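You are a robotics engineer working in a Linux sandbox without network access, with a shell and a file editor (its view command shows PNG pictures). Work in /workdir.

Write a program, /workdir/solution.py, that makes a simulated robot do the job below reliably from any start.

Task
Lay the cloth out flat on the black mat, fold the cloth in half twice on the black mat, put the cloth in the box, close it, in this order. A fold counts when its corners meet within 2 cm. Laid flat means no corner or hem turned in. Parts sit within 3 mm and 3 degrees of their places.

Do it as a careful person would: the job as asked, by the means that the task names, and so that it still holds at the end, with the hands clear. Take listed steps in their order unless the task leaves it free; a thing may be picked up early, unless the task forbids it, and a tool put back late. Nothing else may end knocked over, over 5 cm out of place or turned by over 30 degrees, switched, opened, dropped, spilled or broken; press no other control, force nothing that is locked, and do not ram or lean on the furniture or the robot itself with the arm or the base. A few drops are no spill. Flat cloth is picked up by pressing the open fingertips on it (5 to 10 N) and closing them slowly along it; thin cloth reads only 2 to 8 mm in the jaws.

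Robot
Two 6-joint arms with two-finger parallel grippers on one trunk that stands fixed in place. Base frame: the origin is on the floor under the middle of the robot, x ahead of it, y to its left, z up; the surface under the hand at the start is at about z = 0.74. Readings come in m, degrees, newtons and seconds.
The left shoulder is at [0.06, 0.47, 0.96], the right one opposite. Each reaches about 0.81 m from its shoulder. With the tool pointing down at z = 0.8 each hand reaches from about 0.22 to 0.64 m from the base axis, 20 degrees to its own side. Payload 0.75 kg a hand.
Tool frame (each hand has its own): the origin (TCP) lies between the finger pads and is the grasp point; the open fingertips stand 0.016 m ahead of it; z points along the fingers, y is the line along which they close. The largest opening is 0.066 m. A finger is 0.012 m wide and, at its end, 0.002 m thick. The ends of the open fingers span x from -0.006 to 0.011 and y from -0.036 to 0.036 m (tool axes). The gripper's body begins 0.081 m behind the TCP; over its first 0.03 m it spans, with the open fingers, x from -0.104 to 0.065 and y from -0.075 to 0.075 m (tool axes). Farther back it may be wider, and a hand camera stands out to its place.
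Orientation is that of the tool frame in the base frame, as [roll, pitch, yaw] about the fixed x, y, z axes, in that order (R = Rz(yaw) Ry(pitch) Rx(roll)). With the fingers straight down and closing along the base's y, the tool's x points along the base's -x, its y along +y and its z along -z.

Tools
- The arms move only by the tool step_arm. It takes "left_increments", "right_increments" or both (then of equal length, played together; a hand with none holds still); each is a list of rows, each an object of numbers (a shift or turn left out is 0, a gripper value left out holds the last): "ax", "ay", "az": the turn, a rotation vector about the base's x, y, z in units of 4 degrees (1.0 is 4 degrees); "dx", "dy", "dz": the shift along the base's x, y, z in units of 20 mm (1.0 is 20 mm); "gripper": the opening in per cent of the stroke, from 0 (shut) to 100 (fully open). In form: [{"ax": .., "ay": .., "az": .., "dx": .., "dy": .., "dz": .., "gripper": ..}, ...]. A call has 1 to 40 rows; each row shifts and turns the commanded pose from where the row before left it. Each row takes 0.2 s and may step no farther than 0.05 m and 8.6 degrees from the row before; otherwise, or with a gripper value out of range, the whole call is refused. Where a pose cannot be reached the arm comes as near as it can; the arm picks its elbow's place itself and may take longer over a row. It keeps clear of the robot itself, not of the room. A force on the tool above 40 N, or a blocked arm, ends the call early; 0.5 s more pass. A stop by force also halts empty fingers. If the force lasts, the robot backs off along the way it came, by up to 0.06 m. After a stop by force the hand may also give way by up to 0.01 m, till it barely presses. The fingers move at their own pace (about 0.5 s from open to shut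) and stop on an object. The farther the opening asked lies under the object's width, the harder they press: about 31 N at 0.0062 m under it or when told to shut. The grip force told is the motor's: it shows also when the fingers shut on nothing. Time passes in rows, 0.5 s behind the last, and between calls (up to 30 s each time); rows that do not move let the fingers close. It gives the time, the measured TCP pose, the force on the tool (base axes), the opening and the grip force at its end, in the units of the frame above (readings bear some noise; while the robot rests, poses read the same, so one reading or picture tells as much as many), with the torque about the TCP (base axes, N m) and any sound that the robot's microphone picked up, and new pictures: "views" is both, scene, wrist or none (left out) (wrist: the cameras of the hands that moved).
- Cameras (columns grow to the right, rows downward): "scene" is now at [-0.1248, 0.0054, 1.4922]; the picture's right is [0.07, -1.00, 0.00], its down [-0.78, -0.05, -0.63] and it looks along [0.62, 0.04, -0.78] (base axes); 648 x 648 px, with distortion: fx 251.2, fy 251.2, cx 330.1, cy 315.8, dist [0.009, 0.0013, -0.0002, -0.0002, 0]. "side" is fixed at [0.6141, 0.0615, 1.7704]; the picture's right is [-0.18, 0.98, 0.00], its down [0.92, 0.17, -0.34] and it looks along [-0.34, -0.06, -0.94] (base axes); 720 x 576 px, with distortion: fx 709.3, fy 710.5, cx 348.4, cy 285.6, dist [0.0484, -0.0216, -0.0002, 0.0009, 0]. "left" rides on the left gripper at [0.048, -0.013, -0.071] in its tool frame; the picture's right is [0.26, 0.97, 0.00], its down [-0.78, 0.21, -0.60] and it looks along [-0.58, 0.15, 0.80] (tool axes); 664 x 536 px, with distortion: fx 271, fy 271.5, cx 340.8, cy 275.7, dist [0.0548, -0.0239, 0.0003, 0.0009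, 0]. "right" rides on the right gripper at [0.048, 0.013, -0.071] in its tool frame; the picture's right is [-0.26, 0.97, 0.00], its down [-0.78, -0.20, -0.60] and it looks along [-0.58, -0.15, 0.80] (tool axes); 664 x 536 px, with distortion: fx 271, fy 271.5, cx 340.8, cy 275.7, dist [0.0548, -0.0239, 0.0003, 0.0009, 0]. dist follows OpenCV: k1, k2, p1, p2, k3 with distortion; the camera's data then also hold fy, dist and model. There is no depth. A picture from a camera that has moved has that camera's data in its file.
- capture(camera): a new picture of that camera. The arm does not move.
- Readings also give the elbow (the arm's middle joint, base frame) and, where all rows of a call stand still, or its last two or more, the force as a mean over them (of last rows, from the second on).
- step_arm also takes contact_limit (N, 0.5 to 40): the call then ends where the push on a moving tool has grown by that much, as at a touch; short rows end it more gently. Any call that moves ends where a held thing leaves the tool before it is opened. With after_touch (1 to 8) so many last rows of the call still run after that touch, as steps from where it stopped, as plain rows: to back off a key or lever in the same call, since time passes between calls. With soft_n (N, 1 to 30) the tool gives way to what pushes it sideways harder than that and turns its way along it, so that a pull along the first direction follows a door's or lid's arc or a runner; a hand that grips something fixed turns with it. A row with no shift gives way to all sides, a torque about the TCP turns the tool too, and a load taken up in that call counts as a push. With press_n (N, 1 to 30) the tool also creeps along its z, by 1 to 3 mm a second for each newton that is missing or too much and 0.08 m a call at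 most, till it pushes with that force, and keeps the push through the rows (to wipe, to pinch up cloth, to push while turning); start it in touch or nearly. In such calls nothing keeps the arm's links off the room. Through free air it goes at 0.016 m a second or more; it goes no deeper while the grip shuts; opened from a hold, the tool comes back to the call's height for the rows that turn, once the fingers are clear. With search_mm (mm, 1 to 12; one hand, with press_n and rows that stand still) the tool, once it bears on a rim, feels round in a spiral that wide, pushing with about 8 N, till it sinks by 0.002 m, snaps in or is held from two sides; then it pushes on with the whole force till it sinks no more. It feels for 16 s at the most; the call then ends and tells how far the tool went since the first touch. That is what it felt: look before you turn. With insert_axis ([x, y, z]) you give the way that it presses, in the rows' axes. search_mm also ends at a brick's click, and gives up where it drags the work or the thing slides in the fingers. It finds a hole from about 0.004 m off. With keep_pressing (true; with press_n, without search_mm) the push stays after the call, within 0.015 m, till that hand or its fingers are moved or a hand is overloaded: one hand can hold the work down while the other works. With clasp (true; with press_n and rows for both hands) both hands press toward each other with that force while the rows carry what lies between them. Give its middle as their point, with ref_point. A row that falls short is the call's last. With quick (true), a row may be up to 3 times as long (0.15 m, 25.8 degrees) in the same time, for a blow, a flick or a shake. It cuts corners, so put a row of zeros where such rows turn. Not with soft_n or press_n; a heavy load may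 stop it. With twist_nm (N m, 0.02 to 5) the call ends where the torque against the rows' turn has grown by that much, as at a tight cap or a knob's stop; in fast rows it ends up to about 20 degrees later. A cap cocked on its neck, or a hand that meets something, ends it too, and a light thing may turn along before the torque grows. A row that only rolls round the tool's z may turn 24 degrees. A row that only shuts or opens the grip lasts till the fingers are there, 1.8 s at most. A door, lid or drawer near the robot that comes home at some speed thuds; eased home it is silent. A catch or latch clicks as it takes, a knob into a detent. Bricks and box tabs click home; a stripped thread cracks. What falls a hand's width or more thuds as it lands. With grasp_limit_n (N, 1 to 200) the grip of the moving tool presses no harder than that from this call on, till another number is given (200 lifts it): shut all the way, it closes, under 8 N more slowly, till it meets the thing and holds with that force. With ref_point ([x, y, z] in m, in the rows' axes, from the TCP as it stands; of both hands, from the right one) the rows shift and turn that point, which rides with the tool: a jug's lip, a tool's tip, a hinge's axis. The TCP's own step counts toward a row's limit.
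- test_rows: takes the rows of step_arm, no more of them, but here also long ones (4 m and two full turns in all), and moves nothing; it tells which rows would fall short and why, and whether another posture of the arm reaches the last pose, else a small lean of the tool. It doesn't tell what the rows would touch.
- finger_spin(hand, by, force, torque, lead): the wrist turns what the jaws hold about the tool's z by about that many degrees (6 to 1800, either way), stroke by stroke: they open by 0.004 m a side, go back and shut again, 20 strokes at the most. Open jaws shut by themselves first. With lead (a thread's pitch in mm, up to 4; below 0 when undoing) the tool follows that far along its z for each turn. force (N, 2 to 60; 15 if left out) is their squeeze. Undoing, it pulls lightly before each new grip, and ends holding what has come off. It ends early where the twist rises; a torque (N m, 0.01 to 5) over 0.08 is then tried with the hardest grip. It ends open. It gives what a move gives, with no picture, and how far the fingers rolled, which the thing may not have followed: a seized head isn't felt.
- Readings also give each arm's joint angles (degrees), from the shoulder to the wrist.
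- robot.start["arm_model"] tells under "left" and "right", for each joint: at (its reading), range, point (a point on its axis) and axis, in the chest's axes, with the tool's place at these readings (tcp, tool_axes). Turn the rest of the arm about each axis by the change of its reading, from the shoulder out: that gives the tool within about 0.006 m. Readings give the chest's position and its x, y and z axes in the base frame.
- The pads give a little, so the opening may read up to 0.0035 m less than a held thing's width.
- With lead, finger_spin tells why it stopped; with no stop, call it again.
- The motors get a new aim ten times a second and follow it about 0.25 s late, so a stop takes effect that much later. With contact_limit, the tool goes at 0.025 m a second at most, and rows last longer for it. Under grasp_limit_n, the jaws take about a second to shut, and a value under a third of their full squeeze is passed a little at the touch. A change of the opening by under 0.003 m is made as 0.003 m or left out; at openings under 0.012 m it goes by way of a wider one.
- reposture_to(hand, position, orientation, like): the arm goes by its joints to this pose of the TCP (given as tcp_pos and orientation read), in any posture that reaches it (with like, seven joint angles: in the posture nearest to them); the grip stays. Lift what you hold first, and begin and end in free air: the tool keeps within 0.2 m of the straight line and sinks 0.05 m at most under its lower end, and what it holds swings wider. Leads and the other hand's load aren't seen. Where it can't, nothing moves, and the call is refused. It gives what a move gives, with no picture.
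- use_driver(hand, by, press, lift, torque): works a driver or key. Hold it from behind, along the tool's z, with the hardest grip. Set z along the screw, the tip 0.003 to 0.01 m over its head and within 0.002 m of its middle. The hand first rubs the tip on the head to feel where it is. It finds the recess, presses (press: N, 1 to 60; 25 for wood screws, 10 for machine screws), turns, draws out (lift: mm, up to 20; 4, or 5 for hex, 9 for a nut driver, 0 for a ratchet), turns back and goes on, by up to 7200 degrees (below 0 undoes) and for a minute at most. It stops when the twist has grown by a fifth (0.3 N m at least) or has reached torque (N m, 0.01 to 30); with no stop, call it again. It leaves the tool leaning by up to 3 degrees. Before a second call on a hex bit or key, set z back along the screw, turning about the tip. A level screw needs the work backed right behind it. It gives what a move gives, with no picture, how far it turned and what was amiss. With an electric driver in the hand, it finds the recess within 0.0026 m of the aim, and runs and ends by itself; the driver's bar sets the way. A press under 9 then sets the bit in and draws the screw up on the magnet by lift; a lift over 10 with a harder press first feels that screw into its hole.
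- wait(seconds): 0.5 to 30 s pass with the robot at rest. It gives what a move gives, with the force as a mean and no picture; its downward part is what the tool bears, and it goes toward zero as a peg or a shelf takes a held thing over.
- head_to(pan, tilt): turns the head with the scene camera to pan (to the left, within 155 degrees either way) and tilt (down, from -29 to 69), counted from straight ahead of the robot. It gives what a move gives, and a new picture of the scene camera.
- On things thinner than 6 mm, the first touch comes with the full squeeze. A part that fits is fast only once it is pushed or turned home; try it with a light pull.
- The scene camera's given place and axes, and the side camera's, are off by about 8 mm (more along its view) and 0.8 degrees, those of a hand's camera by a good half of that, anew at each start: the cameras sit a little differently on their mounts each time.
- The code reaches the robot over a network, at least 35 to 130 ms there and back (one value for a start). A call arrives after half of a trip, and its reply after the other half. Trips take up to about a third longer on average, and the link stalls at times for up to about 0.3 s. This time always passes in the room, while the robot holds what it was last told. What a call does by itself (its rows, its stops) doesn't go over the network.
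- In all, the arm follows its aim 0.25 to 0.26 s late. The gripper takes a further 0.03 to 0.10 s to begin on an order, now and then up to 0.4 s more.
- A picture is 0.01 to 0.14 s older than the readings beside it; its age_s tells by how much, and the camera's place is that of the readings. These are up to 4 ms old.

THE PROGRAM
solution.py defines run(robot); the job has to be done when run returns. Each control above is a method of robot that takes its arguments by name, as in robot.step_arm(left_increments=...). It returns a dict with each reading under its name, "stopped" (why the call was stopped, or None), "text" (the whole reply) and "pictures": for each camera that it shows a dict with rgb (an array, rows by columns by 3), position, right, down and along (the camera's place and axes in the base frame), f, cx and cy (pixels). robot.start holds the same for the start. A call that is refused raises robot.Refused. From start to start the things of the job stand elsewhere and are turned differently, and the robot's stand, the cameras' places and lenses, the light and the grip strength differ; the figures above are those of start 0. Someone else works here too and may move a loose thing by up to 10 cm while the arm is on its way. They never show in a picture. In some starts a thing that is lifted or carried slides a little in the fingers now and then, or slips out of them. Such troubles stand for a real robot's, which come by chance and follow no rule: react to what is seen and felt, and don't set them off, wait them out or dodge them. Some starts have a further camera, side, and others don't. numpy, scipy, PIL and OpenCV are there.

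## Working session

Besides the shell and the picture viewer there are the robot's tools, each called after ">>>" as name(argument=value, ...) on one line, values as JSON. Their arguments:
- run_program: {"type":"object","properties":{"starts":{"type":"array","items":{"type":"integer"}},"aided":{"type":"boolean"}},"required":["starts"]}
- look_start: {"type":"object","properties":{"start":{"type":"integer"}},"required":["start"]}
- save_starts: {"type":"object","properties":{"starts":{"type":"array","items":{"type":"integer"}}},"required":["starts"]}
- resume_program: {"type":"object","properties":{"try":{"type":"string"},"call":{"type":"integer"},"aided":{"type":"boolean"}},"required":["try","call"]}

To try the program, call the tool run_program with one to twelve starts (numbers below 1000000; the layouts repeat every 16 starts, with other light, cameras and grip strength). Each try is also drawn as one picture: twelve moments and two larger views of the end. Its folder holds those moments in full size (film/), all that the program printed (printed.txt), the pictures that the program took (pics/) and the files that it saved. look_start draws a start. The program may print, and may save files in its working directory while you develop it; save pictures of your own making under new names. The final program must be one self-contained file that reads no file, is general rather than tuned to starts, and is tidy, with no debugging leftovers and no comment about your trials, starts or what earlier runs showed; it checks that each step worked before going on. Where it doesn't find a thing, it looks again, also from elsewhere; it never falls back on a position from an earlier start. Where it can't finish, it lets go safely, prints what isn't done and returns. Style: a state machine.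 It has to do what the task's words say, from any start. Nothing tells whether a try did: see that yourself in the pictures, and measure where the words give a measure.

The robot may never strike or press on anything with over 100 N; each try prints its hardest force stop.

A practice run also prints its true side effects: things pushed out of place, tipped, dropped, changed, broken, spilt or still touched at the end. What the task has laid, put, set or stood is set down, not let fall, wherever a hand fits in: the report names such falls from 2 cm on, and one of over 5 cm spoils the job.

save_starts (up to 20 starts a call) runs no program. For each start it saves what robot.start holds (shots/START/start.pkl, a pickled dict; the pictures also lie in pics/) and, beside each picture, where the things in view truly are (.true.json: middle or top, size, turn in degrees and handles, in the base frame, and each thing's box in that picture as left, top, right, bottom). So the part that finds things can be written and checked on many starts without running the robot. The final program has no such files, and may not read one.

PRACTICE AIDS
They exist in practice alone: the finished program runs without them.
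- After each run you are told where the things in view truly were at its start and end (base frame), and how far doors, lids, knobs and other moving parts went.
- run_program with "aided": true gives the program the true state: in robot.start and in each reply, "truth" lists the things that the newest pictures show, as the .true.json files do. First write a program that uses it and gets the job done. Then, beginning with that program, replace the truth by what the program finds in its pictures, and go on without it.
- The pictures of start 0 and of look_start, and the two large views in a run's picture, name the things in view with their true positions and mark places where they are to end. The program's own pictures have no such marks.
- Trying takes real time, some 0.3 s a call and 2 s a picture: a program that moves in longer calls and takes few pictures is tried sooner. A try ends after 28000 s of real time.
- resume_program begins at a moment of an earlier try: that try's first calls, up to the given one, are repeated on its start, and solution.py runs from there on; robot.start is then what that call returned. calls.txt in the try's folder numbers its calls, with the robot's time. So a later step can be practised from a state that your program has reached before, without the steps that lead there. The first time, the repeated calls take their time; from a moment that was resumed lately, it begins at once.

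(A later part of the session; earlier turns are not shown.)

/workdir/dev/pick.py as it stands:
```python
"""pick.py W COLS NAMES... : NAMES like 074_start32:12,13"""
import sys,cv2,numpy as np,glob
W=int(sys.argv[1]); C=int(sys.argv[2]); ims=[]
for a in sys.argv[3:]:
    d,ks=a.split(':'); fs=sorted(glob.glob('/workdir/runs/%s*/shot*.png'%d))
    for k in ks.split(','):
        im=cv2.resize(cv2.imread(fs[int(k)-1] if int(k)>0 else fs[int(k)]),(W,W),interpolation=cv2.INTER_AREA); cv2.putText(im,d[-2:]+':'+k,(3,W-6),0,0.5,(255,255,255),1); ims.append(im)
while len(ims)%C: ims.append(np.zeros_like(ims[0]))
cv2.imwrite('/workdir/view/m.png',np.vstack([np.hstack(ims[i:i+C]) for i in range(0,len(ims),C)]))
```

>>> resume_program(try="079_start48", call=248, aided=true)

```text
start 48: the program ran to its end; ended at 518 s after 89 calls; force stops 0; side effects: none; picture: runs/081_start48/film.png
truly, at the start (base frame, m): cloth middle [0.454, 0.008, 0.764], its own corners [[0.368, 0.081, 0.741], [0.45, -0.004, 0.741], [0.454, -0.095, 0.751], [0.493, 0.087, 0.741]], 21% lying open; black mat top [0.483, 0.03, 0.74], turned -90.0 degrees; box top [0.416, 0.294, 0.744], turned -4.0 degrees; cloth box middle [0.416, 0.294, 0.77], turned -4.0 degrees; box lid middle [0.383, -0.254, 0.759], turned 94.0 degrees
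truly, at the end (base frame, m): cloth middle [0.346, 0.014, 0.746], its own corners [[0.424, 0.088, 0.745], [0.419, 0.081, 0.743], [0.397, 0.104, 0.742], [0.407, 0.098, 0.748]], 27% lying open; black mat top [0.483, 0.03, 0.74], turned -90.0 degrees; box top [0.409, 0.388, 0.744], turned -5.0 degrees; cloth box middle [0.409, 0.388, 0.77], turned -5.0 degrees; box lid middle [0.361, -0.47, 0.759], turned 90.0 degrees
```

```bash
cd /workdir; dev/res 081; python3 dev/pick.py 400 4 081_start48:2,3,4,5,6,7,8
```

```text
== runs/081_start48
SQUARE [315. 159. 319. 162.] skew 2 share 0.522 ragged 3 blunt [5. 1. 1. 1.]
  FEEL [ 0.1 -1.2] 3.8 [-0.8  9.5  7.7] roll 2.11
  FEEL [0.1 0.1] 3.77 [ 2.4 -1.5 13.9] roll -2.48
  LEVEL 0.21 [ 2.1127 -2.4807]
  FEEL [ 1.2 -1.1] 4.68 [ 1.4 -3.8 13.6] roll -0.69
  FEEL [-0.3 -0.2] 4.13 [  5.2 -11.4  11.8] roll -0.60
  LAYERS 1
  SHUT 0.0019
TRUTH first t=452 open 0.48 top 0.769 sides [5, 280, 5, 277] max 282 [[0.316, 0.101, 0.745], [0.313, -0.179, 0.741], [0.309, -0.181, 0.742], [0.315, 0.096, 0.745]]
  FEEL [-0.5  0.3] 4.64 [ 3.5 -4.5 12.5] roll -0.62
  HEMS 0.0041
TRUTH held t=474 open 0.47 top 0.782 sides [29, 274, 28, 232] max 274 [[0.316, 0.1, 0.745], [0.311, -0.174, 0.741], [0.291, -0.155, 0.741], [0.299, 0.077, 0.743]]
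TRUTH leaned 31 6 t=481 open 0.46 top 0.782 sides [29, 273, 27, 231] max 273 [[0.316, 0.1, 0.745], [0.31, -0.173, 0.741], [0.291, -0.154, 0.741], [0.299, 0.077, 0.742]]
  LANDED {'right': array([1.4, 2. , 1.8])}
  PINCH {'right': (0.0022, 6)}
TRUTH hang [0.0037, 0.0019] t=499 open 0.07 top 0.94 sides [29, 4, 25, 20] max 33 [[0.544, 0.071, 0.768], [0.54, 0.069, 0.768], [0.542, 0.086, 0.786], [0.562, 0.083, 0.788]]
TRUTH laid [0.0037, 0.0019] t=506 open 0.24 top 0.785 sides [19, 9, 32, 13] max 32 [[0.424, 0.088, 0.745], [0.419, 0.081, 0.743], [0.397, 0.104, 0.742], [0.407, 0.097, 0.747]]
SQUARE [159. 164. 157. 165.] skew 11 share 0.265 ragged 1 blunt [ 4.  4.  4. 18.]
RESULT packet max 32 c0(12,-5,5) c1(7,-12,3) c2(-15,11,2) c3(-5,5,8) top 0.771 open 0.27
```

```bash
cd /workdir && ls src dev && wc -l src/* && cat src/h_fold.py
```

```text
dev:
_state.py
base.py
brief.py
cal1.py
cal2.py
cal3.py
common.py
corn.py
cyc.py
devhdr.py
e1.py
e10.py
e11.py
e12.py
e13.py
e14.py
e15.py
e16.py
e17.py
e18.py
e19.py
e2.py
e20.py
e21.py
e22.py
e23.py
e24.py
e25.py
e26.py
e27.py
e28.py
e29.py
e3.py
e30.py
e31.py
e32.py
e33.py
e34.py
e35.py
e36.py
e37.py
e38.py
e39.py
e4.py
e40.py
e41.py
e42.py
e43.py
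e44.py
e45.py
e46.py
e47.py
e48.py
e49.py
e5.py
e50.py
e6.py
e7.py
e8.py
e9.py
final.sh
fitcoll.py
fitcoll2.py
fold.py
fr.py
fr2.py
full.py
hdr.py
iron.py
kin.py
lab.py
lg
lib0.py
mk.sh
mkm.sh
mkr.sh
mock.py
mont.py
obs.py
off.py
pick.py
res
s.py
sh.py
sh2.py
sh3.py
sh4.py
sh5.py
t.py
t_box.py
t_cal.py
t_col.py
t_fr.py
t_geo.py
t_handle.py
t_model.py
t_reach.py
u.py
v.py
w.py
x.py
y.py
z.py

src:
a_head.py
b_arm.py
c_rigid.py
d_room.py
e_sight.py
f_hands.py
g_box.py
g_spread.py
h_fold.py
i_job.py
z_run.py
    94 src/a_head.py
   352 src/b_arm.py
   218 src/c_rigid.py
   140 src/d_room.py
   310 src/e_sight.py
   204 src/f_hands.py
   139 src/g_box.py
   124 src/g_spread.py
   219 src/h_fold.py
   213 src/i_job.py
     4 src/z_run.py
  2017 total


# ---------------------------------------------------------------- folding

class Folder:
    """Folds by lifting the fold line and laying the two halves down together, their corners trailing."""
    HANG = 0.92               # height of the fingertips while the halves hang free
    OPENING = 0.052
    LEAN = 16                 # of the fingers that take two hems at once
    TWO_LAYERS = 0.004        # least opening of the jaws on loops of two layers
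    PUSH, INSET, BACK = 0.026, 0.007, 0.015
    LAYER = 0.0012            # thickness of the cloth
    FIRST_WAY = ((0.005, 0.890), (0.125, 0.860), (0.215, 0.79), (0.24, 0.765), (0.25, 0.753))       # distance gone and height
    SECOND_WAY = ((0.005, 0.892), (0.13, 0.860), (0.22, 0.79), (0.245, 0.765), (0.255, 0.753))
    STOW_WAY = ((-0.04, 0.99), (-0.04, 0.92), (0.0, 0.912), (0.06, 0.893), (0.10, 0.855), (0.13, 0.81), (0.15, 0.775), (0.165, 0.76), (0.18, 0.757))

    def __init__(self, rig, room, hands):
        self.rig, self.room, self.hands = rig, room, hands

    def lay(self, start, way, descent, line):
        """Carries the held fold line to `start`, turns it to the heading `line` and lays it down along `way`."""
        hands = self.hands
        tips = {side: hands.tip(side)[:2] for side in SIDES}
        middle = (tips["left"] + tips["right"]) / 2
        tips = {side: tip + unit(tip - middle) * 0.002 for side, tip in tips.items()}
        twist = wrap(line - heading(tips["left"] - tips["right"]))
        course = [(middle, 0.80, 0.0), (middle, self.HANG, 0.0), (start, self.HANG, twist)]
        course += [(start + way * gone, z, twist) for gone, z in descent]
        ways = {side: [(at_height(point, z) + rot_z(angle) @ at_height(tips[side] - middle, 0.0), hands.closing(side) + angle)
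                       for point, z, angle in course] for side in SIDES}
        hands.carry({side: points[:3] for side, points in ways.items()}, step=0.015, rest=2)
        JOB.truth('hang %s' % [self.rig.arms[k].opening for k in SIDES]); JOB.side_shot('hang')  #dev
        hands.carry({side: points[3:] for side, points in ways.items()}, step=0.015, rest=2)
        JOB.truth('laid %s' % [self.rig.arms[k].opening for k in SIDES])  #dev
        hands.let_go(SIDES)

    def once(self, square):
        """Folds the flat cloth across the middle of its left and right hems."""
        corners = square.corners
        middles = {"left": (corners[0] + corners[3]) / 2, "right": (corners[1] + corners[2]) / 2}
        line = unit(middles["left"] - middles["right"])
        grips = self.room.together(*[self.room.grips(side, middles[side] - SIGN[side] * line * 0.010, heading(across(line)), self.OPENING)
                                     for side in SIDES], 0.04)
        if not grips:
            raise Trouble("the hems are out of reach")
        self.hands.approach(grips)
        if self.hands.pinch(grips, tries=3):
            self.lay(np.array([0.208, -0.05]), direction(0.0), self.FIRST_WAY, 90.0)
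        else:
            self.hands.let_go(SIDES)

    def heel_axes(self, point, line, lean):
        """The left hand closing across this line, its fingers pointing a little along it."""
        return turn(at_height(across(line), 0.0) * -lean) @ hand_axes(self.room.natural("left", point, heading(across(line))))

    @staticmethod
    def heel(R):
        """The edge of the leaning fingertips that touches, from the TCP."""
        return R @ [0.008 if R[2, 0] < 0 else -0.004, 0.0, TIP]

    def heel_pose(self, point, R):
        return at_height(point, TABLE + 0.002) - self.heel(R), R

    def feel(self, point, R, within):
        """Sets the heel of the left fingers down to within so much of this point; returns its height."""
        arm, aim = self.rig.arms["left"], point
        for _ in range(3):
            if self.hands.tip("left")[2] < TABLE + 0.02:
                self.rig.go({"left": raised(self.hands.pose("left"), 0.03)})
            self.hands.touch_down({"left": self.heel_pose(aim, R)})
            heel = arm.p + self.heel(arm.R)
            miss = heel[:2] - point
            if abs(miss @ unit(R[:2, 0])) < within and norm(miss) < within + 0.002:
                break
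            aim = aim - 0.5 * miss
        log('  FEEL', (1000 * miss).round(1), round(1000 * (heel[2] - TABLE), 2), arm.force, 'roll %.2f' % math.degrees(arm.R[2, 1]))  #dev
        return heel[2]

    def level(self, point, R):
        """Finds by touch how the open left fingers stand level on the mat at this point; returns their axes and the mat's height."""
        arm, heights, slopes = self.rig.arms["left"], [], []
        axis = unit(np.cross(R[:, 1], UP))
        for roll in (2.5, -2.5):
            heights.append(self.feel(point, turn(axis * roll) @ R, 0.006))
            slopes.append(arm.R[2, 1])
        half = arm.opening / 2 + 0.001
        error = ((heights[0] - heights[1]) / half - sum(slopes)) / 2
        log('  LEVEL %.2f' % math.degrees(error), np.degrees(slopes))  #dev
        return turn(axis * -math.degrees(error)) @ R, heights[0] - half * (slopes[0] + error)

    def layers_at(self, square, k):
        """Feels how many layers lie a little way in from this corner, and a little farther."""
        corner, out = square.corners[k], square.outward[k]
        R = self.heel_axes(corner, out, 20)
        self.rig.park(["right"])
        self.hands.approach([Grip("left", self.heel_pose(corner + out * 0.008, R), None, 0.0, 0.0)])
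        mat, *heights = (self.feel(corner - out * inset, R, within) for inset, within in ((-0.008, 0.004), (0.018, 0.002), (0.030, 0.003)))
        self.hands.lift_off(["left"])
        log('  THICK', ((np.array(heights) - mat) / self.LAYER).round(2))  #dev
        return [round((height - mat) / self.LAYER) for height in heights]

    def take_hems(self, hem, line):
        """The left hand takes both layers of the strip at this point of its hems; True if it holds them.

        A pinch gathers only the layer that the fingers rest on. So the upper hem is pushed back and the lower one
        is pinched into a ridge; then the upper one is drawn back over that ridge and gathered round it.
        """
        hands, R = self.hands, self.heel_axes(hem, line, self.LEAN)
        if self.room.clearance(*self.heel_pose(hem - line * 0.009, R), self.OPENING) < 0.003:
            raise Trouble("there is no room at the hems")
        self.rig.park(["right"])
        hands.approach([Grip("left", self.heel_pose(hem, R), None, self.OPENING, 0.0)])
        R, mat = self.level(hem - line * 0.012, R)
        for push in (self.PUSH, 0.012, 0.012):
            self.feel(hem + line * (0.016 if push == self.PUSH else 0.022), R, 0.005)
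            hands.press(["left"], 6.0)
            hands.shove({"left": line * push}, 6.0)
            layers = round((self.feel(hem + line * self.INSET, R, 0.002) - mat) / self.LAYER)
            log('  LAYERS', layers); JOB.wide('left', 'layers %d' % layers)  #dev
            if layers <= 1:
                break
        hands.shut(["left"])
        hands.keep_going({"left": [raised(hands.pose("left"), 0.004)]}, step=0.01)
        log('  SHUT', self.rig.arms['left'].opening); JOB.wide('left', 'first'); JOB.truth('first')  #dev
        hands.open(["left"], self.OPENING)
        self.feel(hem + line * 0.027, R, 0.004)
        JOB.wide('left', 'again')  #dev
        hands.press(["left"], 6.0)
        hands.shove({"left": -line * self.BACK}, 6.0)
        JOB.wide('left', 'back')  #dev
        hands.press(["left"])
        hands.shut(["left"])
        hands.keep_going({"left": [raised(hands.pose("left"), 0.012)]}, step=0.01)
        log('  HEMS', self.rig.arms['left'].opening); JOB.wide('left', 'held'); JOB.truth('held')  #dev
        return hands.holds("left")

    def take_fold(self, point, line):
        """The right hand comes in low beside the left one and pinches the strip's folded edge; True if it holds it."""
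        rig, room, along = self.rig, self.room, across(line)
        tip = at_height(self.hands.tip("left"), TABLE + 0.012)
        lefts = [Grip("left", with_tip(tip, hand_axes(heading(along), lean)), heading(along), 0.0, 0.4 * lean) for lean in range(self.LEAN, 52, 3)]
        lefts = [grip for grip in lefts if rig.arms["left"].margin(*grip.pose) > 3.0 and room.clearance(*grip.pose) > 0.006]
        grips = room.together(lefts, room.grips("right", point - line * 0.006, heading(along), self.OPENING), 0.040)
        if not grips:
            raise Trouble("the folded edge is out of reach")
        left, right = grips
        self.hands.keep_going({"left": [left.pose]}, step=0.01)
        rig.swing({"right": raised(moved(right.pose, -along * 0.10), 0.06)}, self.OPENING, rest=0)
        rig.follow({"right": [raised(moved(right.pose, -along * 0.07), 0.035), raised(right.pose, 0.025)]}, rest=0)
        JOB.truth('leaned %d %d' % (lean_of(left.pose), lean_of(right.pose)))  #dev
        return self.hands.pinch([right], tries=3)

    def twice(self, outline, square):
        """Folds the strip across the middle of its hems, which are near, and of its folded edge."""
        along = unit(square.corners[0] + square.corners[3] - square.corners[1] - square.corners[2])
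        line = -across(along)
        depths = (outline.rim[np.abs((outline.rim - square.middle) @ along) < 0.03] - square.middle) @ line
        hem, fold = (square.middle + line * np.median(part) for part in (depths[depths < 0], depths[depths > 0]))
        if not self.take_hems(hem, line):
            self.hands.let_go(["left"])
        elif self.take_fold(fold, line) and self.hands.holds("left"):
            self.lay(np.array([0.54, 0.0]), direction(180.0), self.SECOND_WAY, 90.0)
        else:
            self.hands.let_go(SIDES)

    def smooth(self, square, corners):
        """Irons the upper layer at corners = {side: index}."""
        self.hands.iron({side: (square.corners[k] - square.outward[k] * 0.058, square.outward[k]) for side, k in corners.items()})

    def way_in(self, into, out):
        """Poses that draw the hanging cloth over a wall of the box, so that it trails and comes to lie straight."""
        hands, box = self.hands, self.room.places["box"]
        here, first = hands.tip("left")[:2], hands.closing("left")
        last, wall = first + wrap(heading(into) - heading(out)), box[:2] - into * BOX_HALF
        way = [(at_height(here - out * back, z), first) for back, z in ((0.005, 0.80), (0.04, 0.89), (0.07, 0.99))]
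        way += [(at_height(wall + into * gone, z), last) for gone, z in self.STOW_WAY]
        if self.room.floor_gaps([wall - into * 0.05 + across(into) * aside for aside in (-0.08, 0.0, 0.08)], without=("box",)).min() < 0.01:
            raise Trouble("there is no room beside the box")
        return hands.plan({"left": way}, 0.014, without=("box",))

    def stow(self, square):
        """Takes the folded cloth by its last fold, which is near, and lays it in the box; False if it was not picked up."""
        hands, box = self.hands, self.room.places["box"]
        out = -across(unit(square.corners[1] - square.corners[0]))
        grips = self.room.grips("left", square.corners[:2].mean(0) - out * 0.007, heading(across(out)), self.OPENING)
        if not grips:
            raise Trouble("the folded cloth is out of reach")
        self.rig.park(["right"])
        hands.approach(grips[:1])
        if not hands.pinch(grips[:1], tries=2):
            hands.let_go(["left"])
            return False
        JOB.truth('taken'); JOB.wide('left', 'taken')  #dev
        for into in sorted((direction(box[2] + 90.0 * k) for k in range(4)), key=lambda into: -into @ out):
            try:
                route = self.way_in(into, out)
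            except Trouble:
                continue
            n = int(np.argmin([norm(tip_of(p) - at_height(box[:2] - into * (BOX_HALF + 0.04), 0.92)) for p in route['left']])) + 1  #dev
            hands.keep_going({'left': route['left'][:n]}, step=0.04, twist=7.5); JOB.truth('over %s' % self.rig.arms['left'].opening); JOB.side_shot('over'); route = {'left': route['left'][n:]}  #dev
            hands.keep_going(route, step=0.04, twist=7.5)
            JOB.truth('in %s' % self.rig.arms['left'].opening)  #dev
            hands.let_go(["left"], 0.035)
            return True
        raise Trouble("there is no way into the box")

    def retrieve(self, spots):
        """Pinches the cloth at the most central of these spots in the box and takes it back to the mat."""
        hands, box = self.hands, self.room.places["box"]
        covered = (np.linalg.norm(spots[:, None] - spots[None, ::4], axis=2) < 0.025).sum(1)
        spot = spots[np.argmax(covered / covered.max() - 8.0 * np.linalg.norm(spots - box[:2], axis=1))]
        grips = self.room.grips("left", spot, box[2], 0.05, leeway=45, height=TABLE + 0.004, without=("box",))
        if not grips:
            raise Trouble("the cloth in the box is out of reach")
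        hands.approach(grips[:1])
        if hands.pinch(grips[:1], tries=2):
            way = (at_height(spot, 0.90), at_height(spot, 1.08), (0.46, 0.0, 1.08), (0.45, -0.02, 0.95), (0.36, 0.06, 0.755))
            hands.carry({"left": [(point, hands.closing("left")) for point in way]}, without=("box",))
        hands.let_go(["left"])
```

```bash
cd /workdir && cat src/i_job.py src/z_run.py && cat dev/e50.py dev/base.py dev/full.py dev/mk.sh dev/mkm.sh dev/final.sh
```

```text
# ---------------------------------------------------------------- the job

class Job:
    """The state machine. Each state looks at what there is, does one step if need be, and names the next state."""
    LID_ASIDE, BOX_ASIDE = np.array([0.36, -0.47]), np.array([0.41, 0.39])
    HAND_OVER = np.array([0.305, -0.06])      # where both hands reach the lid
    STEPS = ("lay the cloth out flat", "fold it once", "fold it a second time", "put it in the box", "close the box")
    STATES = {                # state: steps done when it begins, visits allowed, state after trouble
        "survey": (0, 3, "survey"),
        "clear": (0, 16, "clear"),
        "spread": (0, 40, "spread"),
        "iron": (0, 16, "spread"),
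        "fold_once": (1, 8, "spread"),
        "check_strip": (1, 24, "check_strip"),
        "fold_twice": (2, 8, "check_packet"),
        "check_packet": (2, 16, "check_packet"),
        "stow": (3, 6, "check_stowed"),
        "check_stowed": (3, 10, "check_stowed"),
        "return_box": (4, 6, "return_box"),
        "fetch_lid": (4, 14, "fetch_lid"),
        "close": (4, 6, "check_closed"),
        "check_closed": (4, 9, "check_closed"),
    }

    def __init__(self, robot):
        self.rig = Rig(robot)
        self.room = Room(self.rig)
        self.eyes = Eyes(self.rig, self.room)
        self.hands = Hands(self.rig, self.room)
        self.mover = Mover(self.rig, self.room, self.eyes)
        self.spreader = Spreader(self.rig, self.room, self.eyes, self.hands)
        self.folder = Folder(self.rig, self.room, self.hands)
        self.visits = dict.fromkeys(self.STATES, 0)
        self.home = None          # where the box stood before it was slid aside
        self.outline = self.square = None
        self.ironed = False

    def run(self, state="survey"):
        while state != "done":
            done, allowed, fallback = self.STATES[state]
            self.visits[state] += 1
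            JOB.enter(self, state)  #dev
            if self.visits[state] > allowed:
                self.make_safe()
                print("Gave up at '%s'. Not done: %s." % (state, ", ".join(self.STEPS[done:])))
                return
            try:
                state = getattr(self, state)()
            except (Trouble, self.rig.robot.Refused) as trouble:
                print("Trouble at '%s': %s" % (state, trouble))
                log('TROUBLE', state, trouble)  #dev
                self.make_safe()
                state = fallback
        self.rig.park()
        print("The cloth lies folded in the box, and the box is closed.")

    def make_safe(self):
        """Sets down what the hands hold, lets go and takes them out of the way."""
        def attempt(action, *arguments):
            try:
                action(*arguments)
            except (Trouble, self.rig.robot.Refused):
                return False
            return True

        for arm in self.rig.arms.values():
            arm.rebase()
        holding = [side for side in SIDES if self.hands.holds(side)]
        if holding:
            attempt(self.hands.set_down, holding)
        for side in SIDES:
            if side in holding or self.hands.tip(side)[2] < TABLE + 0.12:
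                attempt(self.hands.let_go, [side])
        for side in SIDES:
            if not attempt(self.rig.park, [side]):
                attempt(self.rig.unlock, side)

    def look(self):
        self.outline = self.eyes.cloth()
        self.square = Square(self.outline)
        return self.square

    def in_the_way(self):
        """The lid or the box if it stands where the cloth is to be spread, else None."""
        places = self.room.places
        if square(places["lid"], BOX_HALF)[:, 1].max() > -0.30:
            return "lid"
        return "box" if square(places["box"], BOX_HALF)[:, 1].min() < 0.225 else None

    def patience(self, state, after):
        """Limits are set well inside the task's, and widen towards them once a state has been visited so often."""
        return min(1.5, 1.0 + 0.5 * max(0, self.visits[state] - after) / (2 * after))

    def survey(self):
        self.eyes.survey()
        return "clear"

    def clear(self):
        self.eyes.glance()
        thing = self.in_the_way()
        if thing == "lid":
            self.mover.move_lid("right", [np.r_[self.LID_ASIDE, 90.0 * k] for k in range(4)])
        elif thing == "box":
            stood = self.mover.slide_box(self.BOX_ASIDE)
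            self.home = stood if self.home is None else self.home
        return "clear" if thing else "spread"

    def spread(self):
        square, ironed = self.look(), self.ironed
        log('UNEVEN %.2f' % square.unevenness()); square.share > 0.85 and corner_report(self.outline, square, 'ironed' if ironed else 'laid')  #dev
        if self.in_the_way():
            return "clear"
        if self.room.floor_gaps(self.outline.middle, without=("lid",))[0] < 0.0:
            return "check_stowed"
        if square.lies_open() and not ironed:
            return "iron"
        self.ironed = False
        if square.unevenness() < self.patience("iron", 3):
            return "fold_once"
        if square.lies_open() and square.blunt.max() > 0.013:
            self.spreader.turn_over(self.outline, square)
        else:
            self.spreader.step(self.outline)
        return "spread"

    def iron(self):
        self.ironed = True
        self.spreader.smooth(self.square, range(4))
        return "spread"

    def fold_once(self):
        self.folder.once(self.square)
        return "check_strip"

    def check_strip(self):
        square, ironed, self.ironed = self.look(), self.ironed, False
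        log('STRIP %.0f' % (1000 * square.strip_error()))  #dev
        if square.strip_error() > 0.016 * self.patience("fold_once", 1):
            self.spreader.held = list(square.corners[2:])
            return "spread"
        if ironed:
            return "fold_twice"
        self.ironed = True
        self.folder.smooth(square, {"left": 0, "right": 1})
        return "check_strip"

    def fold_twice(self):
        self.folder.twice(self.outline, self.square)
        return "check_packet"

    def check_packet(self):
        square, ironed, self.ironed = self.look(), self.ironed, False
        error = square.packet_error()
        log('PACKET %.0f' % (1000 * error))  #dev
        if error > 0.035:
            self.spreader.held = []
            return "check_strip" if square.share > 0.45 else "spread"
        if ironed:
            self.folder.layers_at(square, 3)
            return "stow"
        self.ironed = True
        self.folder.smooth(square, {"left": 3})
        return "check_packet"

    def stow(self):
        self.eyes.find("box", "left")
        return "check_stowed" if self.folder.stow(self.square) else "check_packet"

    def check_stowed(self):
        self.eyes.glance()
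        spots, over_rim = self.eyes.contents()
        log('CONTENTS', len(spots) * 9e-6, over_rim)  #dev
        if len(spots) < 50:
            return "check_packet"
        if over_rim < 0.0002 and self.visits["stow"]:
            return "return_box"
        self.folder.retrieve(spots)
        return "check_stowed"

    def return_box(self):
        self.eyes.glance()
        if self.home is None or norm(self.room.places["box"][:2] - self.home[:2]) < 0.036:
            return "fetch_lid"
        self.mover.slide_box(self.home[:2], short=0.022)
        return "return_box"

    def fetch_lid(self):
        self.eyes.glance()
        lid = self.room.places["lid"]
        if norm(lid[:2] - self.rig.arms["left"].shoulder[:2]) < norm(self.HAND_OVER - self.rig.arms["left"].shoulder[:2]) + 0.015:
            return "close"
        self.mover.move_lid("right", self.hand_over_places())
        return "fetch_lid"

    def hand_over_places(self):
        return [np.r_[self.HAND_OVER, yaw] for yaw in (90.0, -90.0)]

    def close(self):
        self.mover.close_box()
        return "check_closed"

    def check_closed(self):
        if not self.eyes.lid_on_box():
            return "fetch_lid"
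        lid, box = self.eyes.find("lid", "left", TABLE + SEAT), self.room.places["box"]
        proud = self.eyes.excess["lid"] - self.eyes.excess["box"]
        log('CLOSED?', (lid - box) * [1000, 1000, 1], proud * 1000, JOB.get('box lid'), JOB.get('cloth box'))  #dev
        if proud < 0.003 and norm(lid[:2] - box[:2]) < 0.008 and abs(wrap(lid[2] - box[2], 90.0)) < 3.0:
            return "done"
        self.mover.move_lid("left", self.hand_over_places(), TABLE + SEAT)
        return "check_closed"


def run(robot):
    Job(robot).run()
def run(robot):
    setup(robot, True)
    o, sq = look('strip')
    guard(F.twice, o, sq); o, sq = look('packet'); spread4('packet'); save_state(rig, room, 'packet')
def setup(robot, resume=False):
    global JOB, rig, room, L, E, H, S, M, F, EXTRA
    if resume: rig, room, EXTRA = load_state(robot)
    else: rig = Rig(robot); room = Room(rig)
    JOB = L = Lab(rig, room)
    E = Eyes(rig, room); H = Hands(rig, room); S = Spreader(rig, room, E, H); M = Mover(rig, room, E); F = Folder(rig, room, H)

def clear():
    for _ in range(5):
        if square(room.places['lid'], BOX_HALF)[:, 1].max() < -0.30: break
        M.move_lid('right', [np.array([0.36, -0.47, 90.0 * k]) for k in range(4)]); rig.park(); E.watch(rig.look('scene'))
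    for _ in range(4):
        if square(room.places['box'], BOX_HALF)[:, 1].min() > 0.225: break
        M.slide_box(np.array([0.41, 0.39])); rig.park(); E.watch(rig.look('scene'))
    log('CLEARED', room.places, L.get('box lid'), L.get('cloth box'))

import traceback
def guard(f, *a):
    try: return f(*a)
    except Trouble as e:
        log('TROUBLE', f.__name__, e); H.let_go(SIDES)

def look(text):
    L.text = text; o = E.cloth(); sq = Square(o); return o, sq

def spread4(text):
    oc = L.oc; k = np.argsort(oc[:, 2]); m = oc[:, :2].mean(0)
    log('RESULT', text, 'max %.0f' % (1000 * max(norm(a - b) for a in oc for b in oc)), ' '.join('c%d(%.0f,%.0f,%.0f)' % (i, *(1000 * (oc[i, :2] - m)), 1000 * (oc[i, 2] - TABLE)) for i in range(4)), 'top', L.t and L.t['top_z'], 'open', L.t and L.t['lies_open'])
import traceback
def run(robot):
    global JOB
    job = Job(robot); JOB = Lab(job.rig, job.room); JOB.limit = 700
    V = int(abs(robot.start['left_tcp_pos'][0] * 1e4 + robot.start['right_tcp_pos'][1] * 1e4 + 0.5))
    Hands.TILT = (1.5, 2.5)[V % 2]; log('VARIANT tilt', Hands.TILT)
    def stop(): raise SystemExit
    job.return_box = stop
    try: job.run()
    except SystemExit: log('TIME')
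    except Exception: log(traceback.format_exc())
    log('END t=%.0f' % job.rig.reply['time'], job.visits); JOB.truth('end')
#!/bin/bash
cd /workdir; cat src/[a-y]_*.py dev/devhdr.py dev/common.py "$@" > solution.py; python3 -m py_compile solution.py && echo built
#!/bin/bash
# mkm.sh "RUN:TAG RUN:TAG" files...
cd /workdir; list=$1; shift
python3 - <<P
import base64,pickle,re
S={}
for it in "$list".split():
    run,tag=it.split(':'); b=open('runs/%s/%s.pkl'%(run,tag),'rb').read(); t=pickle.loads(b)['t']; S[it]=(t,base64.b64encode(b).decode())
    print(it,[l.split()[0] for l in open('runs/%s/calls.txt'%run) if re.search(r'\b%s\b'%re.escape('%.1f'%t),l[:60])])
open('dev/_state.py','w').write('STATES=%r\n'%S)
P
dev/mk.sh dev/_state.py "$@"
#!/bin/bash
# builds the self-contained program
cd /workdir; python3 - <<'P'
import glob, re
text = ''.join(open(f).read() for f in sorted(glob.glob('src/[a-z]_*.py')))
text = '\n'.join(l for l in text.split('\n') if not l.rstrip().endswith('#dev'))
text = re.sub(r'\n{4,}', '\n\n\n', text)
open('solution.py', 'w').write(text)
assert 'JOB' not in text and ' log(' not in text
P
python3 -m py_compile solution.py && wc -l solution.py
```

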